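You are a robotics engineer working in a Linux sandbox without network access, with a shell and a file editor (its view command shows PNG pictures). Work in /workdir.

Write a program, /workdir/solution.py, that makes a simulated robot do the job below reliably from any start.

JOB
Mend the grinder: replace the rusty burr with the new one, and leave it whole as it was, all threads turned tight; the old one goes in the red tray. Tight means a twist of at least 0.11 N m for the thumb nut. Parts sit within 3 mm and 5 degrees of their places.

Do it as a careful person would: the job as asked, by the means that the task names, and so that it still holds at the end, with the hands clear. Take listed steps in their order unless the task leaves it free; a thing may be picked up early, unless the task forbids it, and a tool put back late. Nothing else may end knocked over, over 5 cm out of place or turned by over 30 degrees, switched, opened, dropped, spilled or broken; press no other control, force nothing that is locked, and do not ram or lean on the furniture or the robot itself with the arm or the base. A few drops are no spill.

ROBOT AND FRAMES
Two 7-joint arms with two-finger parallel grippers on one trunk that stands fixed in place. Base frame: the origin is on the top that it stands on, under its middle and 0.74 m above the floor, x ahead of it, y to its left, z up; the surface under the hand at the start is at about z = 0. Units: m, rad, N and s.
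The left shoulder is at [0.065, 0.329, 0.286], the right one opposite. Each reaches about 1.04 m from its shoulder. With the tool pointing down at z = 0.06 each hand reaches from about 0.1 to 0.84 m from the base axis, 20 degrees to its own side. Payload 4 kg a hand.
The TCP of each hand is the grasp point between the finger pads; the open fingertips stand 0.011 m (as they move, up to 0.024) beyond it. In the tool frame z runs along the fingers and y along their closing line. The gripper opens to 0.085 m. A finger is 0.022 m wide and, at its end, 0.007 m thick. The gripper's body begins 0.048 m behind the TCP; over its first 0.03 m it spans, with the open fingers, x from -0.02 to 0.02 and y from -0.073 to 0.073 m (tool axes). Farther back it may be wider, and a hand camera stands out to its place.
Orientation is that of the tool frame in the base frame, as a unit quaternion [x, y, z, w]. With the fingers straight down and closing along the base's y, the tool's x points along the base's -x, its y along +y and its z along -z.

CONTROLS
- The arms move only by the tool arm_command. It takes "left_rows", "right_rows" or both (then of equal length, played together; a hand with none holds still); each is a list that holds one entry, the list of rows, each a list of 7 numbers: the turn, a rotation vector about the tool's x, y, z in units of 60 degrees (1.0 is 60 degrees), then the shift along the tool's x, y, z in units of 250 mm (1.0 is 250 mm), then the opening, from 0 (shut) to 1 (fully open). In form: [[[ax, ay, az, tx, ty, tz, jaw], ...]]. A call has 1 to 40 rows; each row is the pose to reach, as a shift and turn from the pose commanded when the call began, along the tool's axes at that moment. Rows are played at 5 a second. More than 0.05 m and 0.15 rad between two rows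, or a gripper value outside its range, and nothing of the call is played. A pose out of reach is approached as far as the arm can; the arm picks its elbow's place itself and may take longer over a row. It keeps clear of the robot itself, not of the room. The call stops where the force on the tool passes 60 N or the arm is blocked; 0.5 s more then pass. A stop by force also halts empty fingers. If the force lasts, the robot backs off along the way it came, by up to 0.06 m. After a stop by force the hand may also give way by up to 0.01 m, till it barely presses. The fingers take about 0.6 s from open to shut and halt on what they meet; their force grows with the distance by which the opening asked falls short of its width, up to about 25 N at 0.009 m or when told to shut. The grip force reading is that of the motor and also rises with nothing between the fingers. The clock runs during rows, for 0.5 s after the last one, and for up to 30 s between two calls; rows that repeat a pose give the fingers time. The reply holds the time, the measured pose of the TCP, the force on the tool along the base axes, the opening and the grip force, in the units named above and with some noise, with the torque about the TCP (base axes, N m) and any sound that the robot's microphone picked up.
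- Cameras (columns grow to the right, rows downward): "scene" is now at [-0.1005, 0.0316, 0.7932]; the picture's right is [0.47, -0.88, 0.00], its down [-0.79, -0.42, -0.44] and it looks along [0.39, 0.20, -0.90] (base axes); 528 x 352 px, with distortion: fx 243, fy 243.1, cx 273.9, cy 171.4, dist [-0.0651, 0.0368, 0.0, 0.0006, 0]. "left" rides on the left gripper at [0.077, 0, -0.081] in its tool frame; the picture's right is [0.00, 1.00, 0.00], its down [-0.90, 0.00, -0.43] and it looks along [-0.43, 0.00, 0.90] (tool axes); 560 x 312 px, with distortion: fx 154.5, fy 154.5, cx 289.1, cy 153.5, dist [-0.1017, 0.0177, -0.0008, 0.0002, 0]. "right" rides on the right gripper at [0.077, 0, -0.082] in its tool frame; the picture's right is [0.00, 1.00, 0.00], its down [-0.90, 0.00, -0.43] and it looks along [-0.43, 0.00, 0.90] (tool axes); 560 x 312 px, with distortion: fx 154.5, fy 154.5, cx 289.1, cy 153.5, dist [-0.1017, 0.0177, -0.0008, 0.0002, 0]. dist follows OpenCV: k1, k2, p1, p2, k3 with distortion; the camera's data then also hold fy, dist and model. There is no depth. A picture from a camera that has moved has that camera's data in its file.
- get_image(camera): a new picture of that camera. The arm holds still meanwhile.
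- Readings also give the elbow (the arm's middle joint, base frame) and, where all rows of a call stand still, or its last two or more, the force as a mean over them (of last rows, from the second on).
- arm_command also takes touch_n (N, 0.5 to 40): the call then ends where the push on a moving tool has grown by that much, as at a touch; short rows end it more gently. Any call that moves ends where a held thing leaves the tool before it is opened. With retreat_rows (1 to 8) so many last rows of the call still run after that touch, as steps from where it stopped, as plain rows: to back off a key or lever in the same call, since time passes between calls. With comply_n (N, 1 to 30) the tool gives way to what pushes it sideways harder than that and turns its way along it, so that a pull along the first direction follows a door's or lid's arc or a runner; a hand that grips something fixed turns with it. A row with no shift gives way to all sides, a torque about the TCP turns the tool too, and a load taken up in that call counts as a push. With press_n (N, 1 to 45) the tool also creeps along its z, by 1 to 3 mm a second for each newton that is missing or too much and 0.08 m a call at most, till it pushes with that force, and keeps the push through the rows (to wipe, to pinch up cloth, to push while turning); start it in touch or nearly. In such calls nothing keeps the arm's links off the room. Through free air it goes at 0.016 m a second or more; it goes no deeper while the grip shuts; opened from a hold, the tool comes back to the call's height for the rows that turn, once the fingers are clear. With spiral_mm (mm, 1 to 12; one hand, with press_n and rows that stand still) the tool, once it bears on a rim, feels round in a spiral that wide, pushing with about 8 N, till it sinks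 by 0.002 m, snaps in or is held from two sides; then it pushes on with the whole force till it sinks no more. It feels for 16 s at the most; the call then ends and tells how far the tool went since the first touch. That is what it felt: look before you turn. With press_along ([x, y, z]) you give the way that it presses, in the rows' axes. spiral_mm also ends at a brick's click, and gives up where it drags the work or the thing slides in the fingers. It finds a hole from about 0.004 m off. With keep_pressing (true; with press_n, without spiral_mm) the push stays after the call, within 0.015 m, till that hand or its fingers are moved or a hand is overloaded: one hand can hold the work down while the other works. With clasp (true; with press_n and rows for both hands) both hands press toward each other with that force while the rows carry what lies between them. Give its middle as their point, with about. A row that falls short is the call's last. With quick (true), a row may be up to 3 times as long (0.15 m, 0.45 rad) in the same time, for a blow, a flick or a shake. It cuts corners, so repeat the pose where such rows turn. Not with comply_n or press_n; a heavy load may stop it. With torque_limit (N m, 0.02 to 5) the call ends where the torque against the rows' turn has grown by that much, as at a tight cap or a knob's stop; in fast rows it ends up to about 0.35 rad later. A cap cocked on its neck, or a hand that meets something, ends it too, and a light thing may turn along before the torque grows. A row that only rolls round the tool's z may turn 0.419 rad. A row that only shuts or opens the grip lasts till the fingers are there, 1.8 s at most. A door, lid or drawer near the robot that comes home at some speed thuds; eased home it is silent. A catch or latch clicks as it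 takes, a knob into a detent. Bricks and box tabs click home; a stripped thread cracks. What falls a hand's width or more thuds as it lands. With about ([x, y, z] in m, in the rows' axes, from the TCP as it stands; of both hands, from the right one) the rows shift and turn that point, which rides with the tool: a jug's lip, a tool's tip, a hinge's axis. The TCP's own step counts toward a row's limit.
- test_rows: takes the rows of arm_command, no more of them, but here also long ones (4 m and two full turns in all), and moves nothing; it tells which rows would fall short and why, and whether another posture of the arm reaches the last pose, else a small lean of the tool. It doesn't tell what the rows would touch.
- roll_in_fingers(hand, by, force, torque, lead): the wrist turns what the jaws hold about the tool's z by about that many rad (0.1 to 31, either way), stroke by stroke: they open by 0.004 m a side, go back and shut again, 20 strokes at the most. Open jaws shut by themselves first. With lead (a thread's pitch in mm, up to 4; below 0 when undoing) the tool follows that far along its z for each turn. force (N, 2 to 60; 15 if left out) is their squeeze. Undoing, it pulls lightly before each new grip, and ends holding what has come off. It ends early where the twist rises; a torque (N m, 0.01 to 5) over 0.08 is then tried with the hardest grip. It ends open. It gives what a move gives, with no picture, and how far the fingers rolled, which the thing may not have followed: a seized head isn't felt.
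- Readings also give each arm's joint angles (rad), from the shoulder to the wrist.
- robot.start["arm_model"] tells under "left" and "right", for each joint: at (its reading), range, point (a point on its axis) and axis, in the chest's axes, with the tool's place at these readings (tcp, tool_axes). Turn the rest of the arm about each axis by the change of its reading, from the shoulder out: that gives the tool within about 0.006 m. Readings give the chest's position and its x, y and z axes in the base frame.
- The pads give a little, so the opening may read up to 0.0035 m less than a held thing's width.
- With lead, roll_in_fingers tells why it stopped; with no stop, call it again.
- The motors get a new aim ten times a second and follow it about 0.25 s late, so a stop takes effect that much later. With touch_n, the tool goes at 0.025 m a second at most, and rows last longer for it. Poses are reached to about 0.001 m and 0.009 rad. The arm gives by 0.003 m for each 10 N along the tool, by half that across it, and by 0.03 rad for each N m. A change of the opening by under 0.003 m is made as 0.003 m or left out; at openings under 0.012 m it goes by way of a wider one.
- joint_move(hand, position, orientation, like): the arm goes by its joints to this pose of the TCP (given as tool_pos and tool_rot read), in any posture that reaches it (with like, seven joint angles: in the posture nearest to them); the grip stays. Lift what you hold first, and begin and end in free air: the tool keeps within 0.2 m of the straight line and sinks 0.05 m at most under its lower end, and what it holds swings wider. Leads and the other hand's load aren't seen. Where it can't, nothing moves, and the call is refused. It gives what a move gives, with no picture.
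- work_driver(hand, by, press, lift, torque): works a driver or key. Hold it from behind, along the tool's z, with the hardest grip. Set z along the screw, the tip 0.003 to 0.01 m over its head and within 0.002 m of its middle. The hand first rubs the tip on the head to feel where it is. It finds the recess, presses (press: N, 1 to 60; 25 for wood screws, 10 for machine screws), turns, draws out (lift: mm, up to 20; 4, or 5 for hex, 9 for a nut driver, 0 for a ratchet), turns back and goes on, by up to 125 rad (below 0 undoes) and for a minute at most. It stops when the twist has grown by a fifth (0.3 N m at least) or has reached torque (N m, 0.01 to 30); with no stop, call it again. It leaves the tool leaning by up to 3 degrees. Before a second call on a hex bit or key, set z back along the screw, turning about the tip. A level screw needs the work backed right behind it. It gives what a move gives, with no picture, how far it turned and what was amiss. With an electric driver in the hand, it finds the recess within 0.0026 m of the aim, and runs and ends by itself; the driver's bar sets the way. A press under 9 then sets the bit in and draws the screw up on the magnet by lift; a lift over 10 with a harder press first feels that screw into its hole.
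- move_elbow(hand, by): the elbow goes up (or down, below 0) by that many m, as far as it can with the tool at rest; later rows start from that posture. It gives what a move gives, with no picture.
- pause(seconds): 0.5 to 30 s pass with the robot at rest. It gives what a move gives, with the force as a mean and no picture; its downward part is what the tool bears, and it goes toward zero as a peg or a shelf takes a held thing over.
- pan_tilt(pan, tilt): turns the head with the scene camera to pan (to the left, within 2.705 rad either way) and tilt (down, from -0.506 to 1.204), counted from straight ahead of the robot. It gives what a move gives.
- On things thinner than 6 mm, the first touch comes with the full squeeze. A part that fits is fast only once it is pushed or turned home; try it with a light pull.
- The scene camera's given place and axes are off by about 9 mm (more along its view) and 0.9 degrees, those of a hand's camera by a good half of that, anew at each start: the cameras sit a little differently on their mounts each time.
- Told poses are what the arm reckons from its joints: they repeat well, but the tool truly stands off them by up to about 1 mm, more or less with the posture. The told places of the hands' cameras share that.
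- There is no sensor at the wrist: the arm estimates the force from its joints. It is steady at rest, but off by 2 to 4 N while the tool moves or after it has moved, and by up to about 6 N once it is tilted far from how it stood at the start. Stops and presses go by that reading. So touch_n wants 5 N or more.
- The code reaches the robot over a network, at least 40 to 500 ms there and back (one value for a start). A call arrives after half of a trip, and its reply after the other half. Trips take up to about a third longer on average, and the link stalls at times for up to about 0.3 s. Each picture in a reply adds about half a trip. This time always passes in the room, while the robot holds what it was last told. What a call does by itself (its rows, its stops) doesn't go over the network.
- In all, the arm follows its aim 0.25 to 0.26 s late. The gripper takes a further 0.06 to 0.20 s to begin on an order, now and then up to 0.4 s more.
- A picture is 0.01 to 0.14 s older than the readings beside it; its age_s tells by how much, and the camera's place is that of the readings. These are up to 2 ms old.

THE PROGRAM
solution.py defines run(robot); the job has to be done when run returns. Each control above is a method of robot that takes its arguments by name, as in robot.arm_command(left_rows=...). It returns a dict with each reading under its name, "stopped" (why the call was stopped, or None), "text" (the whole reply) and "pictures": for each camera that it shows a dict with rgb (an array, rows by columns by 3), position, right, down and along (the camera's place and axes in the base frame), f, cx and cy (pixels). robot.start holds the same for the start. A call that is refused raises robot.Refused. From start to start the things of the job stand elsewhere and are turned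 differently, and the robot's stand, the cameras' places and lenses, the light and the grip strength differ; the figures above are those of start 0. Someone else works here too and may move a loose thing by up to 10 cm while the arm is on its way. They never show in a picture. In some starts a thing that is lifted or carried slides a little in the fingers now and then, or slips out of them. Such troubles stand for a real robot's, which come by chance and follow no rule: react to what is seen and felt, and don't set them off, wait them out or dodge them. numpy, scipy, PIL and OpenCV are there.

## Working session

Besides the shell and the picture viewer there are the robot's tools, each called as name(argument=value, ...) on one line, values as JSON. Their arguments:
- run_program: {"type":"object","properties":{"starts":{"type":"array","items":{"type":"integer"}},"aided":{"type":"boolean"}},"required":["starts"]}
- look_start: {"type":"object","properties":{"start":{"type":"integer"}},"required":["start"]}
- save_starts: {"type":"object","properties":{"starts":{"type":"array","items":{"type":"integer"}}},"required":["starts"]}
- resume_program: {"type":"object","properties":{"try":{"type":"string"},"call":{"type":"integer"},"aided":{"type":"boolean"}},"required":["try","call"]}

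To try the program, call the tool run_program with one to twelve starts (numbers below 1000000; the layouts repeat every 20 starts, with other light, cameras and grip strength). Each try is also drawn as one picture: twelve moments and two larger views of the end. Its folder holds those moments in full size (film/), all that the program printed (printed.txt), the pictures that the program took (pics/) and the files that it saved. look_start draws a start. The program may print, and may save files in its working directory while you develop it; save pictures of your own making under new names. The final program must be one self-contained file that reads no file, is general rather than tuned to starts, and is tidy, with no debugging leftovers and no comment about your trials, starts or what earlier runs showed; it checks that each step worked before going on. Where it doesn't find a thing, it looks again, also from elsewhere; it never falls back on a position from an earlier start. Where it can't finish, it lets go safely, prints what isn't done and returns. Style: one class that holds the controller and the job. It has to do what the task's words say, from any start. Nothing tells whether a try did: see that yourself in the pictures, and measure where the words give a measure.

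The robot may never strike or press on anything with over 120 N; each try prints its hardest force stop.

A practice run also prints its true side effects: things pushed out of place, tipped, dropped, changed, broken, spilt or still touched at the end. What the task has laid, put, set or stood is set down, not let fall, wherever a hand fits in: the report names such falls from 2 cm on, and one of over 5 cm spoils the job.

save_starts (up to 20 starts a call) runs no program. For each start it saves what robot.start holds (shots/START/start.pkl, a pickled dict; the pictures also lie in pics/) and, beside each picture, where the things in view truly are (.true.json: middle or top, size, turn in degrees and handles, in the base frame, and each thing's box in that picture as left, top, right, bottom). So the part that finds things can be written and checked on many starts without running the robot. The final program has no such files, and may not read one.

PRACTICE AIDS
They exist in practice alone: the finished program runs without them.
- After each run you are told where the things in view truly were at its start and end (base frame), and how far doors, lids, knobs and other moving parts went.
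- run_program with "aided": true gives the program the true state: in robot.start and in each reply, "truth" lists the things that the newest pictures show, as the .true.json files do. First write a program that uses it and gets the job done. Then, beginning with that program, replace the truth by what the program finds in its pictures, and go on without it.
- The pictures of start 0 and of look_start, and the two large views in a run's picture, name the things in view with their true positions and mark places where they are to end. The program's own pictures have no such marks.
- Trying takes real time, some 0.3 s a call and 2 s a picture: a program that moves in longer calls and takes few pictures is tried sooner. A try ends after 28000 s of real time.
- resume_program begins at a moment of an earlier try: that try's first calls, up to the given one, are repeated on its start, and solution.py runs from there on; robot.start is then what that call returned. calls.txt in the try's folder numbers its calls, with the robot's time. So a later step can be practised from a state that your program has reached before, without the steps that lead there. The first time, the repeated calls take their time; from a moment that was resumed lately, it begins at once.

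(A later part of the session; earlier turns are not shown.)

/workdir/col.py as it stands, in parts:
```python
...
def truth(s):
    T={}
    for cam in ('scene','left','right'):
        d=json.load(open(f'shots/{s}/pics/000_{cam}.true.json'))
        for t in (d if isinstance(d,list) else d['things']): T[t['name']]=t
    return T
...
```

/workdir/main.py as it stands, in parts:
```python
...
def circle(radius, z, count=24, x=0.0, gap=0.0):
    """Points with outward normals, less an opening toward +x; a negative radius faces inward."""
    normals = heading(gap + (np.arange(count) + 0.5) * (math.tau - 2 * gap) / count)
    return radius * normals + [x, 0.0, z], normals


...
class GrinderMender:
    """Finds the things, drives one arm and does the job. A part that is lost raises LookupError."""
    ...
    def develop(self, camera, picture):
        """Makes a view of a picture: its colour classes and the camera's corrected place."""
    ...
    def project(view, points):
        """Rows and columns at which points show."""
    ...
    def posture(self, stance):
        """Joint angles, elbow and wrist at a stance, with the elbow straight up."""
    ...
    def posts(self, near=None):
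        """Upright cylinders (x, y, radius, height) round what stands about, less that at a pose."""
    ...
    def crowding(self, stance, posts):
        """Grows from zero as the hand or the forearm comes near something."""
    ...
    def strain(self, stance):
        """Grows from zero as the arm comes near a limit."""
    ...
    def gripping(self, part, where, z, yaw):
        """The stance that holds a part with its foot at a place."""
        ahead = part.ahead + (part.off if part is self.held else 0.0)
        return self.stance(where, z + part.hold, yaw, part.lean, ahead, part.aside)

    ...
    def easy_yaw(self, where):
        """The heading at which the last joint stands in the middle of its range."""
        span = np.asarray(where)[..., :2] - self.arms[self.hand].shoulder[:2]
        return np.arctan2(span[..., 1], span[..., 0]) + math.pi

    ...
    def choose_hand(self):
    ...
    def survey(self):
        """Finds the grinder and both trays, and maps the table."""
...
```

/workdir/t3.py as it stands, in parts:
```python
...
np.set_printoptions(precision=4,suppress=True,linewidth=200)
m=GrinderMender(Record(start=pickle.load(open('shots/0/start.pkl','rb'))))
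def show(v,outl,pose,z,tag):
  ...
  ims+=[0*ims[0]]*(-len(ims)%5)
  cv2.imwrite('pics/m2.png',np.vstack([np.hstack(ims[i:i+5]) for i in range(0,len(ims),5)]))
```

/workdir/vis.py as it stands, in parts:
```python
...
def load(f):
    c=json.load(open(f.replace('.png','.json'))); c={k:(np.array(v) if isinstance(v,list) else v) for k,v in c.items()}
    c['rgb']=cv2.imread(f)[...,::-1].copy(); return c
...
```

View /workdir/runs/020_start17/film.png

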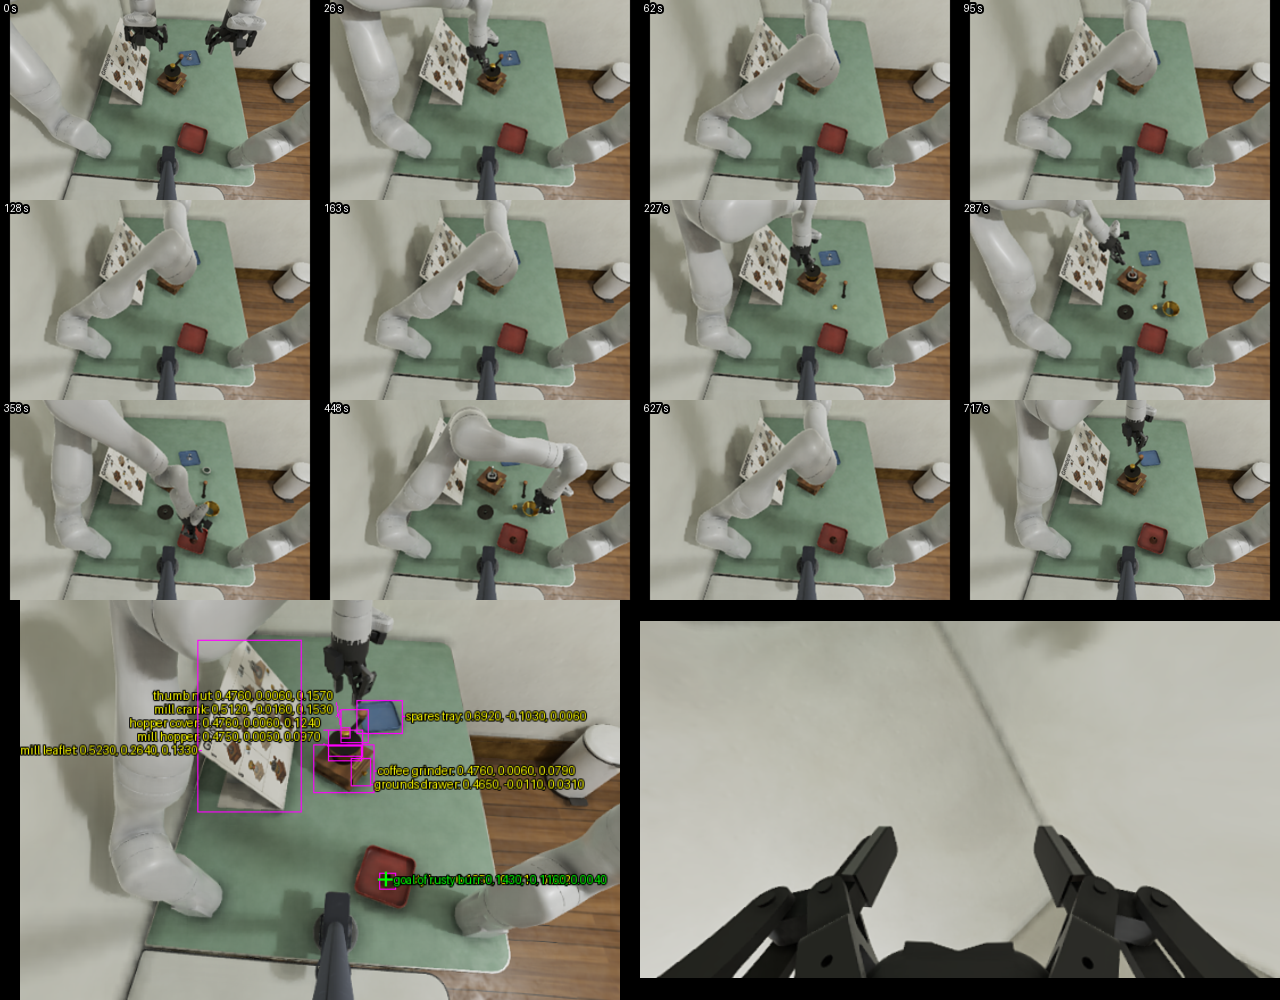

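View /workdir/runs/020_start14/film.png

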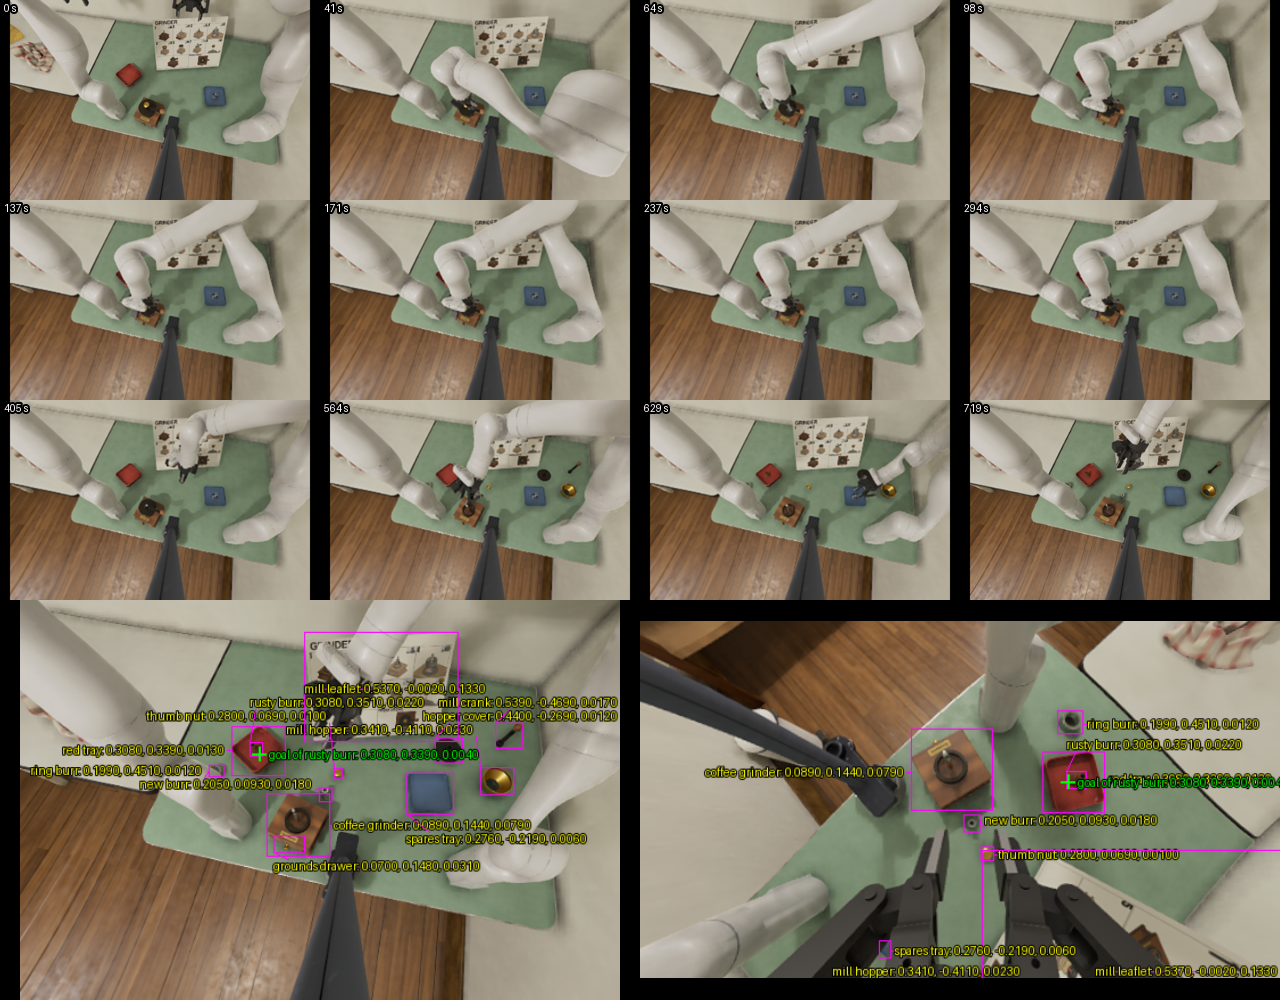

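```bash
cd /workdir; for d in runs/019* runs/020*; do echo -n "$d: "; grep INHAND $d/log.txt | sed -E 's/ *([0-9.]+) +INHAND (.*) ahead (\S+) aside (\S+) foot (\S+) tilt (\S+).*/\2:\5:\6/' | awk -F: '{k=substr($1,1,3); if (k!=p || $2<q-2) printf "%s %s/%s | ", k,$2,$3; p=k; q=$2}'; echo " spirals $(grep -c feel_for $d/log.txt)"; done; for s in 11 15 6 4; do echo == $s; awk '/> put_on/{f=1} /< put_on/{f=0; print} f&&(/feel|< lower|put_on|MILL/)' runs/020_start$s/log.txt | cut -c1-90 | tr '\n' ';' | sed 's/  */ /g; s/> put_on/\n/g' | cut -c1-420; echo; done
```

```text
runs/019_start1: thu -0.4/0 | cra -11.6/8 | cov 0.1/0 | hop -0.7/0 | rin -1.5/1 | rus -0.8/1 | new -0.4/1 | rin -1.6/1 | hop -1.1/1 | cov -0.3/0 | cra 0.1/0 | thu -0.7/1 |  spirals 0
runs/019_start10: thu -0.6/1 | cra -11.9/8 | cov 0.4/0 | hop -12.5/4 | rin -5.8/3 | rus -0.8/1 | new -0.2/0 | rin -0.8/0 | hop -1.7/1 | cov 0.8/0 | cra -0.7/0 | thu -0.9/0 |  spirals 0
runs/019_start2: thu 0.3/0 | cra -10.8/8 | cov -0.8/0 | hop -2.5/2 | rin 0.3/0 | rus 0.2/0 | new -0.4/0 | rin -1.3/0 | hop -2.8/1 | cov -0.9/0 | cra -1.1/0 | thu -0.8/0 |  spirals 0
runs/019_start3: thu -0.4/0 | cra -12.4/8 | cov -0.4/0 | hop -1.5/1 | rin -0.4/0 | rus -0.1/0 | new -0.2/0 | rin -1.1/0 | hop -2.2/1 | cov -0.4/0 | cra -0.4/0 | thu -0.6/1 |  spirals 0
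runs/020_start0:  spirals 0
runs/020_start11: thu -0.9/0 | cra -18.0/12 | cov -0.3/0 | hop -2.3/1 | rin -0.9/0 | rus -0.7/0 | new 0.0/0 | rin -0.2/0 | hop -1.8/1 | cov -0.7/0 |  spirals 0
runs/020_start13: thu 0.0/1 | cra -12.3/8 |  spirals 0
runs/020_start14: thu 0.9/0 | cra -11.5/8 | cov -0.7/1 | hop -3.2/1 | rin -1.5/0 | rus -0.4/0 |  spirals 0
runs/020_start15: thu -2.0/0 | cra -12.2/8 | cov -1.7/0 | hop -1.3/0 | rin -0.9/0 | rus 0.5/0 | new 1.2/1 | rin -1.0/1 | hop -1.1/1 | cov -0.3/0 | cra -0.1/0 | thu -0.5/0 |  spirals 0
runs/020_start16: thu 0.7/0 | cra -11.7/8 |  spirals 0
runs/020_start17: thu -0.7/0 | cra -11.1/8 | cov -0.5/0 | hop -2.2/1 | rin -0.7/0 | rus -1.3/3 | new -1.5/0 | rin 0.4/0 | hop -3.7/1 | cov 0.5/0 | cra -1.1/0 | thu -0.6/1 |  spirals 0
runs/020_start4: thu 0.1/0 | cra -11.3/8 | cov -0.1/0 | hop -2.0/1 | rin -0.8/0 | rus -0.3/0 | new -0.8/0 | rin -0.8/0 | hop -1.5/1 | cov -0.0/0 | cra 0.5/0 | thu -0.5/0 |  spirals 1
runs/020_start5: thu 1.0/0 | cra -12.2/8 | cov 0.2/0 | hop -1.0/0 | rin -0.5/0 | rus 0.4/0 | new 0.0/0 | rin 0.5/0 | hop -0.8/0 | cov -0.5/0 | cra -0.7/0 | thu -0.7/0 |  spirals 0
runs/020_start6: thu -3.0/0 | cra -17.2/11 | cov -0.5/0 | hop -6.0/1 | rin -0.0/0 | rus -0.3/0 | new 0.4/0 | rin -0.3/0 | hop -2.3/1 | cov -4.0/0 | cra -0.5/0 | thu -0.8/1 |  spirals 0
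runs/020_start7: thu -1.4/0 | cra -12.2/8 | cov -1.1/0 | hop -2.3/1 | rin 0.5/0 | rus 0.1/0 | new 0.1/0 | rin -0.6/0 | hop -1.4/1 | cov -0.8/0 | cra -1.0/0 | thu -0.5/0 |  spirals 0
runs/020_start8: thu -0.2/0 |  spirals 0
== 11
 373.9 
 (new burr, 0.0620) ; 396.5 MILL [ 0.1617 -0.0369 5.1769] err mm [-0.3 0.1] deg 0.6; 405.8 < lower 0.0039; 405.8 < put_on True; 436.8 
 (ring burr, 0.0620) ; 441.7 MILL [ 0.1619 -0.0365 5.174 ] err mm [-0.1 0.5] deg 0.4; 449.6 < lower 0.0035; 449.6 < put_on True; 464.3 
 (hopper, 0.0740) ; 467.5 MILL [ 0.1627 -0.037 5.1757] err mm [ 0.7 -0. ] deg 0.5; 476.6 < lower 0.0042; 476.6 < put_on True; 491.6 
 (cover, 0.1130) ; 495.6 MILL [ 0.1621 -0.0378 5.1793] err mm [ 0.1 -0.8] deg 0.8; 502.9 < lower 0.0048; 502.9 < put_on True; 517.5 
 (crank, 0.1360) ;

== 15
 325.7 
 (new burr, 0.0620) ; 339.2 MILL [ 0.1911 -0.0007 3.8891] err mm [-0.9 0.3] deg -0.2; 349.2 < lower 0.0052; 349.2 < put_on True; 367.0 
 (ring burr, 0.0620) ; 372.4 MILL [ 0.1909 -0.0007 3.8893] err mm [-1.1 0.3] deg -0.2; 382.1 < lower 0.0044; 382.1 < put_on True; 398.2 
 (hopper, 0.0740) ; 402.6 MILL [ 0.1908 -0.0008 3.8887] err mm [-1.2 0.2] deg -0.2; 412.2 < lower 0.0037; 412.2 < put_on True; 428.6 
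 (cover, 0.1130) ; 434.8 MILL [ 0.1908 -0.0009 3.8876] err mm [-1.2 0.1] deg -0.3; 442.8 < lower 0.0043; 442.8 < put_on True; 461.2 
 (crank, 0.1360) ; 465.8 MILL [ 0.1912 -0.0007 3.8891] err mm [-0.8 0.3] deg -0.2; 471.8 < lower 0.0040; 471.8 < put_on True; 487.6 
 (thumb nut, 0.1545) ; 491.2 MILL [ 0.191 -0.0008 3.8888] err mm [-1. 0.2] deg -0.2; 504.9 < lower 0.0040; 504.9 < put_on True;

== 6
 360.7 
 (new burr, 0.0620) ; 372.6 MILL [0.4607 0.223 3.0747] err mm [ 0.7 -0. ] deg 0.2; 383.9 < lower 0.0051; 383.9 < put_on True; 405.1 
 (ring burr, 0.0620) ; 409.1 MILL [0.4604 0.2228 3.0738] err mm [ 0.4 -0.2] deg 0.1; 420.1 < lower 0.0035; 420.1 < put_on True; 440.4 
 (hopper, 0.0740) ; 445.0 MILL [0.4605 0.2229 3.0754] err mm [ 0.5 -0.1] deg 0.2; 455.7 < lower 0.0046; 455.7 < put_on True; 475.9 
 (cover, 0.1130) ; 480.9 MILL [0.4603 0.2232 3.0758] err mm [0.3 0.2] deg 0.2; 490.2 < lower 0.0072; 490.2 < put_on True; 510.7 
 (crank, 0.1360) ; 516.6 MILL [0.4603 0.2231 3.0755] err mm [0.3 0.1] deg 0.2; 522.6 < lower 0.0044; 522.6 < put_on True; 542.7 
 (thumb nut, 0.1545) ; 547.6 MILL [0.4604 0.2229 3.0765] err mm [ 0.4 -0.1] deg 0.3; 562.2 < lower 0.0063; 562.2 < put_on True; 571.5 
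 (thumb nut, 0.1545) ; 578.4 MILL [0.4606 0.2231 3.0757] err mm [0.6 0.1] deg 0.2; 593.3 < lower 0.0036; 593.3 < put_on True;

== 4
 319.4 
 (new burr, 0.0620) ; 323.0 MILL [ 0.1665 -0.0862 4.4869] err mm [-0.5 0.8] deg 0.1; 332.7 < lower 0.0040; 332.7 < put_on True; 347.9 
 (ring burr, 0.0620) ; 351.7 MILL [ 0.1665 -0.0859 4.4923] err mm [-0.5 1.1] deg 0.4; 359.6 < lower 0.0039; 359.6 < put_on True; 375.6 
 (hopper, 0.0740) ; 379.3 MILL [ 0.1661 -0.0858 4.4889] err mm [-0.9 1.2] deg 0.2; 389.3 < lower 0.0046; 389.3 < put_on True; 404.3 
 (cover, 0.1130) ; 407.6 MILL [ 0.1662 -0.0855 4.4888] err mm [-0.8 1.5] deg 0.2; 416.6 < lower 0.0038; 416.6 < put_on True; 431.4 
 (crank, 0.1360) ; 435.3 MILL [ 0.1662 -0.0855 4.4892] err mm [-0.8 1.5] deg 0.2; 443.8 < lower 0.0119; 443.8 > feel_for_hole () ; 453.9 < lower 0.0036; 453.9 < put_on True; 469.6 
 (thumb nut, 0.1545) ; 473.1 MILL [ 0.1663 -0.0854 4.4892] err mm [-0.7 1.6] deg 0.2; 483.8 < lower 0.0031; 483.8 < put_on True;
```

```bash
cd /workdir; grep -h "would meet" runs/020*/log.txt runs/019*/log.txt | sed -E 's/.*would meet ([^;]*);.*/\1/' | sort | uniq -c; grep -c "would meet" runs/020*/log.txt | grep -v ":0"; grep -E "stroke_r|look|free_spot" runs/020_start14/log.txt | cut -c1-150 | head -32;  grep "would meet" runs/020_start14/log.txt | cut -c1-260 | head -5; grep -h "stroke_range" runs/020*/log.txt runs/019*/log.txt | awk '{print $4,$5,$6,$7}' | tr -d '[]' | awk '{printf "%.1f ", $2-$1}' | tr ' ' '\n' | uniq | tr '\n' ' '
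```

```text
      6 the other arm
runs/020_start0/log.txt:6
  10.0   look right here [0.1744 0.129  0.3502 6.0368 0.    ] joints [ 1.31  0.39 -0.03  1.23  0.01  1.52  1.56]
  13.0   look right here [0.1525 0.1858 0.2147 6.9521 0.    ] joints [ 1.28  0.6  -0.2   1.35  0.12  1.22  2.33]
  14.6   look right here [0.1525 0.1858 0.2146 6.9521 0.    ] joints [ 1.28  0.6  -0.2   1.35  0.12  1.21  2.33]
  18.9   look right here [0.1249 0.0678 0.2159 5.1521 0.    ] joints [ 1.57  0.32  0.22  1.79 -0.08  1.04  0.69]
  21.6   look right here [0.1205 0.1178 0.2247 5.6521 0.5236] joints [ 1.05  0.36 -0.05  1.85 -0.63  0.94  1.79]
  25.4   look right here [0.1517 0.1859 0.2851 6.9521 0.    ] joints [ 1.3   0.55 -0.16  1.2   0.08  1.4   2.36]
  29.7   look right here [0.1628 0.1257 0.2166 6.0623 0.    ] joints [ 1.38  0.45  0.05  1.57 -0.02  1.12  1.6 ]
  29.7   < stroke_range [2.7618 4.0618]
  42.6   < stroke_range [5.4618 6.1618]
 398.3   < free_spot ([0.28   0.07   4.6204], 4.6204)
 404.8   look right here [ 0.2733 -0.0064  0.1571  4.6218  0.0013] joints [ 0.67  0.41 -0.42  1.92  0.22  0.85  0.28]
 416.4   look right here [0.0723 0.0668 0.2154 4.5215 0.    ] joints [ 1.18  0.35 -0.48  1.79  0.19  1.04 -0.35]
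 429.7   < free_spot ([ 0.3021 -0.0361  2.997 ], 6.1386)
 433.5   look right here [ 0.3776 -0.0477  0.1565  6.1386  0.    ] joints [ 0.15  0.61 -0.87  1.79  0.55  1.    1.76]
 433.5   < free_spot ([ 0.2224 -0.0273  3.2048], 6.3464)
 438.1   look right here [ 0.2989 -0.022   0.156   6.3452 -0.0061] joints [ 0.49  0.44 -0.56  1.92  0.31  0.86  1.98]
 438.1   < free_spot ([0.2776 0.1313 1.999 ], 5.1406)
 442.5   look right here [0.3101 0.0615 0.1553 5.1406 0.    ] joints [ 0.81  0.55 -0.28  1.67  0.18  0.95  0.84]
 442.5   < free_spot ([ 0.4417 -0.3725  1.6106], 4.7522)
 448.2   look right here [ 0.4439 -0.4507  0.1558  4.7522  0.    ] joints [-0.24  0.41  0.08  1.88 -0.04  0.86  1.95]
 448.2   < free_spot ([ 0.5069 -0.4433 -0.678 ], 2.4636)
 454.1   look right here [ 0.4472 -0.3947  0.1561  2.4636  0.    ] joints [ 0.19  0.41  0.48  1.92 -0.24  0.87 -0.26]
 469.4   look right here [0.1642 0.127  0.2256 6.059  0.    ] joints [ 1.    0.51 -0.54  1.53  0.27  1.18  1.33]
 478.9   < free_spot ([ 0.44 -0.27  2.51], 2.5100)
 486.7   look right here [ 0.3778 -0.2249  0.1667  2.51    0.    ] joints [ 0.58  0.26  0.32  2.08 -0.1   0.81 -0.84]
 500.7   look right here [0.1302 0.0793 0.2495 5.2576 0.    ] joints [ 1.08  0.35 -0.44  1.66  0.17  1.18  0.55]
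 513.2   < free_spot ([ 0.34   -0.41    4.0734], 4.0734)
 519.2   look right here [ 0.2926 -0.4725  0.1947  4.0734  0.    ] joints [ 0.08  0.07  0.67  2.21 -0.04  0.87  1.55]
 532.9   look right here [0.1341 0.1136 0.2261 5.6583 0.5236] joints [ 0.95  0.37 -0.15  1.82 -0.57  0.96  1.77]
 546.1   < free_spot ([0.2  0.45 4.94], 4.9400)
 549.5   look right here [0.2131 0.3968 0.1675 4.94   0.5236] joints [ 1.33  0.86  0.16  1.13 -0.56  0.77  0.88]
 562.0   look right here [0.134  0.1119 0.2421 5.658  0.5236] joints [ 0.9   0.35 -0.2   1.8  -0.54  0.99  1.72]
3.4 5.0 1.3 0.7 5.0 
```

```bash
cd /workdir; awk '$1>333 && $1<400' runs/020_start11/log.txt | cut -c1-250 | grep -v "row 1$" | head -40; awk '$1>560' runs/020_start7/log.txt | cut -c1-420 | grep -E "NO|tight"
```

```text
 333.5     @ [0.2127 0.2395 0.1255 5.2239 0.5214] ok F [-0.4 -1.8 -0.6] gap 0.0340 j3 -0.37   
 333.5 done rusty burr scrap
 333.5 > locate_tray (4, new burr) 
 338.9     @ [ 0.2744 -0.3981  0.2392  4.8926  0.5236] ok F [-1.1  1.4  0.6] gap 0.0340 j3 0.20   
 338.9   look right here [ 0.2744 -0.3981  0.2392  4.8926  0.5236] joints [-0.57  0.19  0.2   2.04 -0.34  1.37  2.68]
 338.9   < search ([ 0.258 -0.338  0.   ], 0.9944)
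 338.9 > shift (new burr, build_in) 
 338.9 > grasp (new burr) 
 338.9 > locate_part (new burr) 
 345.6     @ [ 0.2762 -0.3584  0.2172  3.6205  0.5209] NO F [-2.8  0.3 -1.7] gap 0.0340 j3 -0.81 goal [ 0.2734 -0.313   0.215   2.2137  0.5236]  right hand out of reach, approached as far as the arm can: row 12 (row 12: joint 4 at its end (1 is at th
 348.3     @ [ 0.2762 -0.3581  0.2176  3.6053  0.5217] NO F [-0.9  0.1 -0.6] gap 0.0340 j3 -0.79 goal [ 0.2716 -0.2847  0.125   1.3208  0.5236]  right hand out of reach, approached as far as the arm can: row 2 (row 2: joint 4 at its end (1 is at the 
 349.8 > swing_to ([ 0.2716 -0.2847  0.125   1.3208  0.5236]) 
 351.2     @ [ 0.2767 -0.3583  0.3506  3.6077  0.5221] ok F [-1.9  1.4 -2.3] gap 0.0340 j3 -0.45   
 365.1     @ [ 0.2713 -0.2846  0.3495  1.3208  0.5236] ok F [-1.1 -0.5  1.1] gap 0.0340 j3 -0.01   
 367.3     @ [ 0.2718 -0.2852  0.1259  1.3208  0.5236] ok F [-0.6  0.4  1.4] gap 0.0340 j3 0.00   
 367.3   look right here [ 0.2718 -0.2852  0.1259  1.3208  0.5236] joints [ 0.66  0.41  0.    2.24  0.39  0.96 -2.78]
 367.3   < search ([ 0.2595 -0.3335  0.    ], 0.9190)
 367.3   < measure ([ 0.2592 -0.3339  0.    ], [-0.0002  0.0002], 1.0000)
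 367.3   PART new burr [ 0.2592 -0.3339  0.    ] err mm [0.2 0.1] tilt 0 deg -4.0
 368.7     @ [ 0.2611 -0.3277  0.1246  1.3208  0.5236] ok F [0.1 1.2 1.6] gap 0.0340 j3 0.04   
 371.5     @ [ 0.2605 -0.3284  0.0694  1.3208  0.5236] ok F [-1.2  0.   1.9] gap 0.0340 j3 0.09   
 371.5   < lower 0.0004
 372.7     @ [ 0.2601 -0.3282  0.0536  1.3208  0.5236] ok F [-1.2  0.7  1.9] gap 0.0340 j3 0.18   
 372.7   < lower -0.0004
 373.9     @ [ 0.26   -0.3281  0.0537  1.3208  0.5236] ok F [-1.6  1.   2.2] gap 0.0177 j3 0.18   
 373.9 > build_in (new burr) 
 373.9 > put_on (new burr, 0.0620) 
 373.9 > locate_mill (new burr) 
 379.9     @ [ 0.2336 -0.2022  0.2404  3.4025  0.521 ] NO F [-2.1  0.1 -0.5] gap 0.0177 j3 -0.33 goal [ 0.224  -0.166   0.24    4.0248  0.5236]  right hand out of reach, approached as far as the arm can: row 22 (row 22: joint 4 at its end (1 is at th
 385.0     @ [ 0.2315 -0.1898  0.242   3.5982  0.517 ] NO F [-2.3  0.3 -1.3] gap 0.0177 j3 -0.47 goal [ 0.2034 -0.0733  0.24    5.5699  0.5236]  right hand out of reach, approached as far as the arm can: row 3 (row 3: joint 4 at its end (1 is at the 
 387.4 > swing_to ([ 0.2034 -0.0733  0.24    5.5699  0.5236]) 
 388.6     @ [ 0.2309 -0.1898  0.3499  3.596   0.5147] ok F [-0.6  1.  -2. ] gap 0.0177 j3 -0.24   
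 395.1     @ [ 0.2035 -0.0735  0.3495  5.5699  0.5236] ok F [-0.4 -0.2 -0.5] gap 0.0177 j3 -0.02   
 396.5     @ [ 0.2031 -0.0733  0.24    5.5699  0.5236] ok F [-0.4 -0.7  2.2] gap 0.0177 j3 -0.03   
 396.5   look right here [ 0.2031 -0.0733  0.24    5.5699  0.5236] joints [ 0.51  0.14 -0.03  2.1  -0.54  1.14  2.18]
 396.5   INHAND new burr ahead -0.3 aside -0.8 foot 0.0 tilt 0 gap 0.0177 
 396.5   < search ([ 0.1633 -0.0373  5.176 ], 0.8485)
 396.5   < measure ([ 0.1617 -0.0369  5.1769], [-0.], 0.7569)
 396.5   MILL [ 0.1617 -0.0369  5.1769] err mm [-0.3  0.1] deg 0.6
 398.0     @ [ 0.1653 -0.0409  0.2404  5.5699  0.5236] ok F [ 1.6 -0.3 -1.3] gap 0.0177 j3 -0.11   
 567.5     @ [0.5642 0.1063 0.1753 1.8146 0.0032] NO F [ 0.  -1.  -1.5] gap 0.0397 j3 0.07   fingers rolled: 1.204 | strokes: 2
 567.5   < tighten False
 580.0     @ [ 0.5637  0.106   0.1749  0.8673 -0.0001] NO F [ 0.1  0.1 -1. ] gap 0.0269 j3 -0.62 goal [0.5641 0.1067 0.1752 0.216  0.    ] stopped in row 13 (left hand): the torque grew by the amount asked; the commanded pose is now the measured one left joints allow a turn about the tool's z of: [1.745, -5.585] | stopped in row 13 (left hand): the torque grew by the amount asked; the commanded pose is now the measur
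 580.0 > tighten () 
 590.8     @ [0.5639 0.1072 0.1755 1.809  0.0031] NO F [ 0.4 -0.7 -1.6] gap 0.0413 j3 0.46   fingers rolled: 1.204 | strokes: 2
 590.8   < tighten False
 600.0     @ [0.5646 0.1061 0.1741 2.8221 0.0043] NO F [-0.4 -0.5 -1.5] gap 0.0259 j3 -0.17 goal [0.5637 0.1075 0.1742 0.216  0.    ] stopped in row 7 (left hand): the torque grew by the amount asked; the commanded pose is now the measured one left joints allow a turn about the tool's z of: [3.84, -3.665] | stopped in row 7 (left hand): the torque grew by the amount asked; the commanded pose is now the measured one
 600.0 > tighten () 
 614.7     @ [0.5644 0.1061 0.1738 2.8041 0.0039] NO F [-0.2 -0.4 -0.9] gap 0.0403 j3 -0.17  the twist at the wrist rose to the torque asked for fingers rolled: 0.035 | strokes: 2 | stopped: the twist at the wrist rose to the torque asked for
 626.6     @ [0.5642 0.1061 0.1737 2.7448 0.0024] NO F [ 1.1 -0.6 -0.5] gap 0.0397 j3 -0.18  the twist at the wrist rose to the torque asked for fingers rolled: 0.035 | strokes: 2 | stopped: the twist at the wrist rose to the torque asked for
 626.6   < tighten True
```

```bash
cd /workdir; head -c 3500 runs/017_start10/printed.txt; echo; tail -40 runs/017_start10/solution.py; awk '$1>580' runs/020_start5/log.txt | cut -c1-220
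```

```text
jm roll l t 2.5 [0.3877, -0.0096, 0.8967] yaw -34.4 e [-1.  -0.3  0.9] F [-0.2, -1.8, -0.2] T [0.01, -0.21, 0.31] gap 0.0851 0.1   [0.201, 0.012, -0.63, 0.576, 0.042, 1.22, 2.426]
 r t 4.4 [0.3476, -0.0887, 0.3195] yaw 0.0 e [-0.4 -0.7 -0.5] F [-1.1, -1.8, -1.4] T [0.24, -0.06, 0.08] gap 0.0403 0.0   
jm roll r t 10.7 [0.3473, -0.0883, 0.2996] yaw -53.6 e [-0.7 -0.3 -0.4] F [-0.3, 0.1, 0.3] T [-0.02, -0.13, 0.12] gap 0.0403 0.2   [0.754, 0.176, 0.068, 1.689, -0.01, 1.276, 1.52]
 r t 11.9 [0.3482, -0.0877, 0.2204] yaw -53.6 e [0.2 0.3 0.4] F [0.1, 0.3, -1.7] T [-0.06, 0.07, 0.07] gap 0.0403 0.0   
   T [('b nut', [0.348, -0.088, 0.157], -114.0), ('inder', [0.348, -0.088, 0.079], -114.0), ('crank', [0.331, -0.127, 0.153], -114.0)]
 r t 13.4 [0.3479, -0.0878, 0.1896] yaw -53.6 e [-0.1  0.2 -0.4] F [0.0, -0.2, -0.5] T [0.04, 0.08, 0.06] gap 0.0403 0.1   
 r t 14.8 [0.3478, -0.0882, 0.1755] yaw -53.6 e [-0.2 -0.2  0.5] F [-0.8, 0.5, -0.7] T [-0.12, -0.04, -0.08] gap 0.0403 0.1   
 r t 16.2 [0.3468, -0.0888, 0.1758] yaw -53.6 e [-1.2 -0.8  0.8] F [-2.3, -0.7, -0.2] T [-0.12, 0.1, -0.04] gap 0.0269 37.9   
roll j7 2.14 r t 17.7 [0.347, -0.0888, 0.1759] yaw 3.7 e [-1.  -0.8  0.9] F [-2.9, -3.3, 1.5] T [0.1, 0.04, 0.01] gap 0.0269 37.6   [0.138, 0.426, -0.754, 1.922, 0.361, 0.932, 2.14]
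   T [('b nut', [0.348, -0.088, 0.158], -57.0), ('inder', [0.348, -0.088, 0.079], -114.0), ('crank', [0.331, -0.127, 0.153], -114.0)]
roll_in_fingers r t 32.2 [0.3469, -0.0889, 0.1757] yaw -61.5 e [-1.1 -0.9  0.7] F [-1.0, 0.4, -1.4] T [-0.23, 0.03, -0.02] gap 0.0408 0.1 STOP ['fingers rolled: 1.152', 'strokes: 3', 'stopped: the twist at the wrist rose to the torque asked for'] [0.335, 0.363, -0.473, 1.929, 0.213, 0.897, 1.154]
  tq 0.08 5] | fingers rolled: 1.152 | strokes: 3 | stopped: the twist at the wrist rose to the torque asked for
   T [('b nut', [0.348, -0.088, 0.157], -123.0), ('inder', [0.348, -0.088, 0.079], -114.0), ('crank', [0.331, -0.127, 0.153], -114.0)]
roll_in_fingers r t 44.8 [0.3468, -0.0889, 0.1756] yaw -65.8 e [-0.1  0.  -0.1] F [-0.2, 0.6, -0.1] T [-0.17, 0.07, -0.09] gap 0.0408 0.1 STOP ['fingers rolled: 0.035', 'strokes: 2', 'stopped: the twist at the wrist rose to the torque asked for'] [0.347, 0.361, -0.457, 1.929, 0.204, 0.895, 1.087]
  tq 0.11 5] | fingers rolled: 0.035 | strokes: 2 | stopped: the twist at the wrist rose to the torque asked for
   T [('b nut', [0.348, -0.088, 0.157], -128.0), ('inder', [0.348, -0.088, 0.079], -114.0), ('crank', [0.331, -0.127, 0.153], -114.0)]
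roll_in_fingers r t 57.3 [0.3468, -0.0889, 0.1756] yaw -69.9 e [0. 0. 0.] F [0.3, 0.0, -1.3] T [-0.02, 0.16, -0.01] gap 0.0408 0.1 STOP ['fingers rolled: 0.035', 'strokes: 2', 'stopped: the twist at the wrist rose to the torque asked for'] [0.358, 0.36, -0.442, 1.929, 0.197, 0.895, 1.021]
  tq 0.13 5] | fingers rolled: 0.035 | strokes: 2 | stopped: the twist at the wrist rose to the torque asked for
   T [('b nut', [0.348, -0.088, 0.157], -133.0), ('inder', [0.348, -0.088, 0.079], -114.0), ('crank', [0.331, -0.127, 0.153], -114.0)]
roll_in_fingers r t 69.9 [0.3468, -0.0888, 0.1756] yaw -78.1 e [0.  0.1 0. ] F [-1.9, -0.3, -0.9] T [0.05, -0.34, -0.01] gap 0.0408 0.1 STOP ['fingers rolled: 0.017', 'strokes: 2', 'stopped: the twist at the wrist rose to the torque asked for'] [0.382, 0.354, -0.41, 1.929, 0.183, 0.894, 0.894]
  tq 0.16 5] | fingers rolled: 0.017 | strokes: 2 | stopped: the twist at the wrist rose to the torque asked for
   T [('b nut', [0.348, -0.08
            e = np.r_[p-pp, logr(R@Q.T)]
            if np.abs(e).max()<1e-4: return (q+np.pi)%(2*np.pi)-np.pi
            J=J[:,free]
            q[free] += np.clip(np.linalg.solve(J.T@J+1e-5*np.eye(6), J.T@e),-0.4,0.4)
        return None

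def run(robot):
    b = Base(robot)
    h='right'
    T={t['name']:t for t in robot.start['truth']}
    g = np.array(T['coffee grinder']['centre'])*[1,1,0]
    var = 0 if abs(g[0]-0.249)<0.002 else (1 if abs(g[0]-0.348)<0.002 else (2 if abs(g[0]-0.216)<0.002 else 3))
    Z=lambda z: np.array([0,0,z])
    A=Arm(robot.start,'right'); L=Arm(robot.start,'left')
    def jm(p,R): b.jm(h,p,R,like=[float(x) for x in A.ik(p,R)])
    def truth():
        r=robot.get_image(camera=h); o={t['name']:t for t in r['truth']}
        print('   T',[(n[-5:],o[n]['centre'],o[n]['yaw']) for n in ('thumb nut','coffee grinder','mill crank') if n in o]); return o
    def fine(p,R=None,**kw):
        R0=b.cmd[h][1]; b.sync(h); b.cmd[h]=(b.cmd[h][0],R0)
        return b.move(h,p,R,**kw)
    q=np.array(robot.start['left_joint angles']); q[[1,3,4,5]]=[0,0.6,0,1.2]
    p,R,_,_=L.fk(q); b.jm('left',p,R,like=[float(x) for x in q])
    az=math.atan2(g[1]+0.329,g[0]-0.065); Y=lambda j: az-math.pi+j
    b.move(h,g+Z(0.32),down(0),0.04/0.085)
    jm(g+Z(0.3),down(Y(1.5)))
    b.move(h,g+Z(0.22)); g=np.array(truth()['thumb nut']['centre'])*[1,1,0]
    b.move(h,g+Z(0.19)); fine(g+Z(0.175),touch_n=6)
    b.grip(h,0); b.roll(h,1.0,0,pre=0); truth()
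    if var==0:
        b.roll(h,-0.4,0,pre=0)
        for k in range(26):
            b.roll(h,-0.1,0,pre=0); truth()
            if 'crack' in b.last['text']: break
            if k%3==2: b.grip(h,0.038); b.grip(h,0)
    else:
        for tq in ((0.08,0.11,0.13,0.16,0.2,0.25,0.3,0.4,0.5),(0.16,0.16,0.16,0.16,0.16,0.2,0.2,0.2),(0.13,0.13,0.13,0.2,0.2,0.3,0.3,0.6))[var-1]:
            b.call(h,'roll_in_fingers',hand=h,by=2.0,torque=tq,lead=1.0,force=25); print('  tq',tq,b.last['text'].split('head pan')[-1][20:400].replace('\n',' | ')); truth()
            if 'crack' in b.last['text']: break
    b.grip(h,0.038); b.rel(h,Z(0.08))
 583.9     @ [ 0.2175 -0.0011  0.1806 -0.4925  0.    ] ok F [-1.   1.3  0.3] gap 0.0262 j3 -2.90   
 585.1     @ [ 0.2176 -0.0012  0.1807 -0.4925  0.    ] ok F [-0.4  0.6  0.3] gap 0.0384 j3 -2.90   
 590.7     @ [ 0.2174 -0.0018  0.1807  4.5075  0.    ] ok F [-0.5  0.3  0.4] gap 0.0384 j3 -1.66   
 591.7     @ [ 0.2167 -0.0015  0.1806  4.5075  0.    ] ok F [-2.4 -0.4  1.7] gap 0.0269 j3 -1.66   
 595.4     @ [ 0.2173 -0.0002  0.1805  1.1793 -0.0028] NO F [-1.1  0.1 -0.8] gap 0.0262 j3 -2.51 goal [ 0.2167 -0.0015  0.1798 -0.4925  0.    ] stopped in row 10 (left hand): the torque grew by the amount asked; the comm
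 595.4 > tighten () 
 595.4   < stroke_range [-0.4925  4.5075]
 596.6     @ [ 0.2173 -0.0003  0.1806  1.1793 -0.0028] ok F [-0.6 -0.7 -0.8] gap 0.0384 j3 -2.51   
 598.2     @ [ 0.2175 -0.0006  0.181   2.3075  0.    ] ok F [ 0.3  1.2 -0.7] gap 0.0384 j3 -1.67   
 617.9     @ [ 0.2171 -0.0009  0.1805  2.2286  0.0018] NO F [-1.6  0.1 -0.2] gap 0.0403 j3 -1.98  the twist at the wrist rose to the torque asked for fingers rolled: 0.017 | strokes: 3 | stopped: the twist at the wrist r
 629.7     @ [ 0.2172 -0.001   0.1804  2.1812  0.0017] NO F [-1.5 -0.3 -0.4] gap 0.0390 j3 -1.98  the twist at the wrist rose to the torque asked for fingers rolled: 0.017 | strokes: 2 | stopped: the twist at the wrist r
 629.7   < tighten True
 630.4     @ [ 0.2172 -0.001   0.1804  2.1812  0.0017] ok F [-1.5 -0.3 -0.3] gap 0.0390 j3 -1.98   
 631.2     @ [ 0.2169 -0.001   0.2177  2.1812  0.0017] ok F [-1.4  0.2 -0.3] gap 0.0390 j3 -1.92   
 631.2 done thumb nut screw_on
 631.2 > withdraw () 
 632.2     @ [ 0.2171 -0.001   0.2173  2.1812  0.0017] ok F [-1.   0.4  0.1] gap 0.0512 j3 -1.93   
 633.4     @ [ 0.2167 -0.0012  0.2997  2.1812  0.0017] ok F [-0.2  0.6 -1. ] gap 0.0512 j3 -1.85   
 633.4 end; cpu 17 left
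```

```bash
cd /workdir; cat > t5.py <<'EOF'
import pickle,numpy as np
from main import *
from col import truth
np.set_printoptions(precision=1,suppress=True,linewidth=220)
for s in (0,14,16,11,4,7,15,13):
    m=GrinderMender(Record(start=pickle.load(open(f'shots/{s}/start.pkl','rb'))))
    m.survey(); m.mill[:2]=truth(s)['coffee grinder']['centre'][:2]; e=m.choose_hand()
    for m.hand in ('left','right'):
        yaws=m.easy_yaw(m.mill)+np.linspace(-2.5,2.5,21)
        st=m.gripping(m.nut,m.mill,m.nut.seat,yaws)
        print(s,m.hand,'crowd',m.crowding(st,m.posts(m.mill)),'strain',m.strain(st)[10].round(1), m.posture(st)[0][10])
EOF
python t5.py
```

```text
0 left crowd [0. 0. 0. 0. 0. 0. 0. 0. 0. 0. 0. 0. 0. 0. 0. 0. 0. 0. 0. 0. 0.] strain 0.4 [ 0.3 -0.1 -0.   2.4 -0.   0.8  0. ]
0 right crowd [0. 0. 0. 0. 0. 0. 0. 0. 0. 0. 0. 0. 0. 0. 0. 0. 0. 0. 0. 0. 0.] strain 0.0 [ 1.3  0.9  0.   0.9 -0.   1.3  0. ]
14 left crowd [0.  0.  0.  0.  0.3 0.7 0.9 1.  1.  0.8 0.5 0.1 0.  0.  0.  0.  0.  0.  0.  0.  0. ] strain 0.7 [ 1.4 -0.1 -0.   2.4 -0.   0.8  0. ]
14 right crowd [2.5 2.5 2.5 2.5 2.5 2.5 2.5 2.5 2.5 2.6 2.5 2.5 2.6 2.5 2.5 2.5 2.5 2.7 3.1 3.4 3.5] strain 0.0 [ 1.5  0.5  0.   1.6 -0.   1.   0. ]
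16 left crowd [0. 0. 0. 0. 0. 0. 0. 0. 0. 0. 0. 0. 0. 0. 0. 0. 0. 0. 0. 0. 0.] strain 0.1 [ 0.1 -0.  -0.   2.4 -0.   0.8  0. ]
16 right crowd [0. 0. 0. 0. 0. 0. 0. 0. 0. 0. 0. 0. 0. 0. 0. 0. 0. 0. 0. 0. 0.] strain 2.9 [ 1.3  1.1  0.   0.5 -0.   1.6 -0. ]
11 left crowd [0.9 1.2 1.2 1.1 0.8 0.4 0.1 0.  0.  0.  0.  0.  0.  0.  0.  0.  0.  0.  0.  0.  0. ] strain 0.0 [ 1.3  0.3  0.   1.9 -0.   0.9 -0. ]
11 right crowd [0.  0.  0.  0.  0.  0.  0.  0.  0.  0.  0.  0.  0.  0.2 0.6 1.  1.2 1.2 1.1 0.8 0.4] strain 0.0 [ 1.2  0.2  0.   2.1  0.   0.8 -0. ]
4 left crowd [0.1 0.1 0.1 0.1 0.  0.  0.  0.  0.  0.  0.  0.  0.  0.  0.  0.  0.  0.  0.  0.  0. ] strain 0.0 [ 1.3  0.4  0.   1.8 -0.   1.  -0. ]
4 right crowd [0.  0.  0.  0.  0.  0.  0.  0.  0.  0.  0.  0.  0.  0.  0.1 0.1 0.1 0.1 0.1 0.  0. ] strain 0.0 [ 1.2  0.1  0.   2.2 -0.   0.8  0. ]
7 left crowd [0. 0. 0. 0. 0. 0. 0. 0. 0. 0. 0. 0. 0. 0. 0. 0. 0. 0. 0. 0. 0.] strain 0.0 [ 0.4  0.7  0.   1.3 -0.   1.1  0. ]
7 right crowd [0. 0. 0. 0. 0. 0. 0. 0. 0. 0. 0. 0. 0. 0. 0. 0. 0. 0. 0. 0. 0.] strain 0.2 [ 0.7  1.   0.   0.7  0.   1.5 -0. ]
15 left crowd [0.1 0.1 0.  0.1 0.1 0.  0.  0.  0.  0.  0.  0.  0.  0.  0.  0.  0.  0.  0.  0.  0. ] strain 0.0 [ 1.2  0.3  0.   2.  -0.   0.9  0. ]
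15 right crowd [0.  0.  0.  0.  0.  0.  0.  0.  0.  0.  0.  0.  0.  0.  0.  0.  0.1 0.1 0.  0.1 0.1] strain 0.0 [1.2 0.3 0.  2.  0.  0.9 0. ]
13 left crowd [0. 0. 0. 0. 0. 0. 0. 0. 0. 0. 0. 0. 0. 0. 0. 0. 0. 0. 0. 0. 0.] strain 0.0 [ 1.1  0.4  0.   1.8 -0.   0.9 -0. ]
13 right crowd [0. 0. 0. 0. 0. 0. 0. 0. 0. 0. 0. 0. 0. 0. 0. 0. 0. 0. 0. 0. 0.] strain 0.0 [ 1.   0.3  0.   2.  -0.   0.9 -0. ]
```

```bash
cd /workdir; ls runs/020_start14/pics | grep png | tr '\n' ' '; cat > t6.py <<'EOF'
import pickle,glob,numpy as np,cv2
from main import *
from vis import load
m=GrinderMender(Record(start=pickle.load(open('shots/0/start.pkl','rb'))))
fs=sorted(glob.glob('runs/020_start14/pics/*right.png'))
ims=[]
for f in [fs[1],fs[2],fs[4],fs[5],fs[7],fs[9]]:
    v=m.develop('right',load(f)); im=v.rgb[...,::-1].astype(np.uint8).copy()
    for x,c in ((0,(0,0,255)),(-0.05,(0,255,255)),(-0.1,(255,0,255))):
        for z in np.arange(0,0.41,0.05):
            r,cc=m.project(v,np.array([[x,0,z]]))[:,0]
            if r!=-9: cv2.circle(im,(int(cc),int(r)),2,c,-1)
    cv2.putText(im,str(np.round(v.eye,2)),(5,15),0,0.5,(255,255,255),1)
    ims.append(im)
cv2.imwrite('pics/m2.png',np.vstack([np.hstack(ims[i:i+2]) for i in range(0,6,2)]))
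EOF
python t6.py
```

```text
000_left.png 000_right.png 000_scene.png 005_right.png 008_right.png 010_right.png 013_right.png 015_right.png 018_right.png 020_right.png 371_right.png 378_right.png 387_right.png 390_right.png 392_right.png 394_right.png 397_right.png 404_right.png 413_right.png 420_right.png 428_right.png 435_right.png 443_right.png 450_right.png 458_right.png 468_right.png 476_right.png 493_right.png 503_right.png 506_right.png 
```

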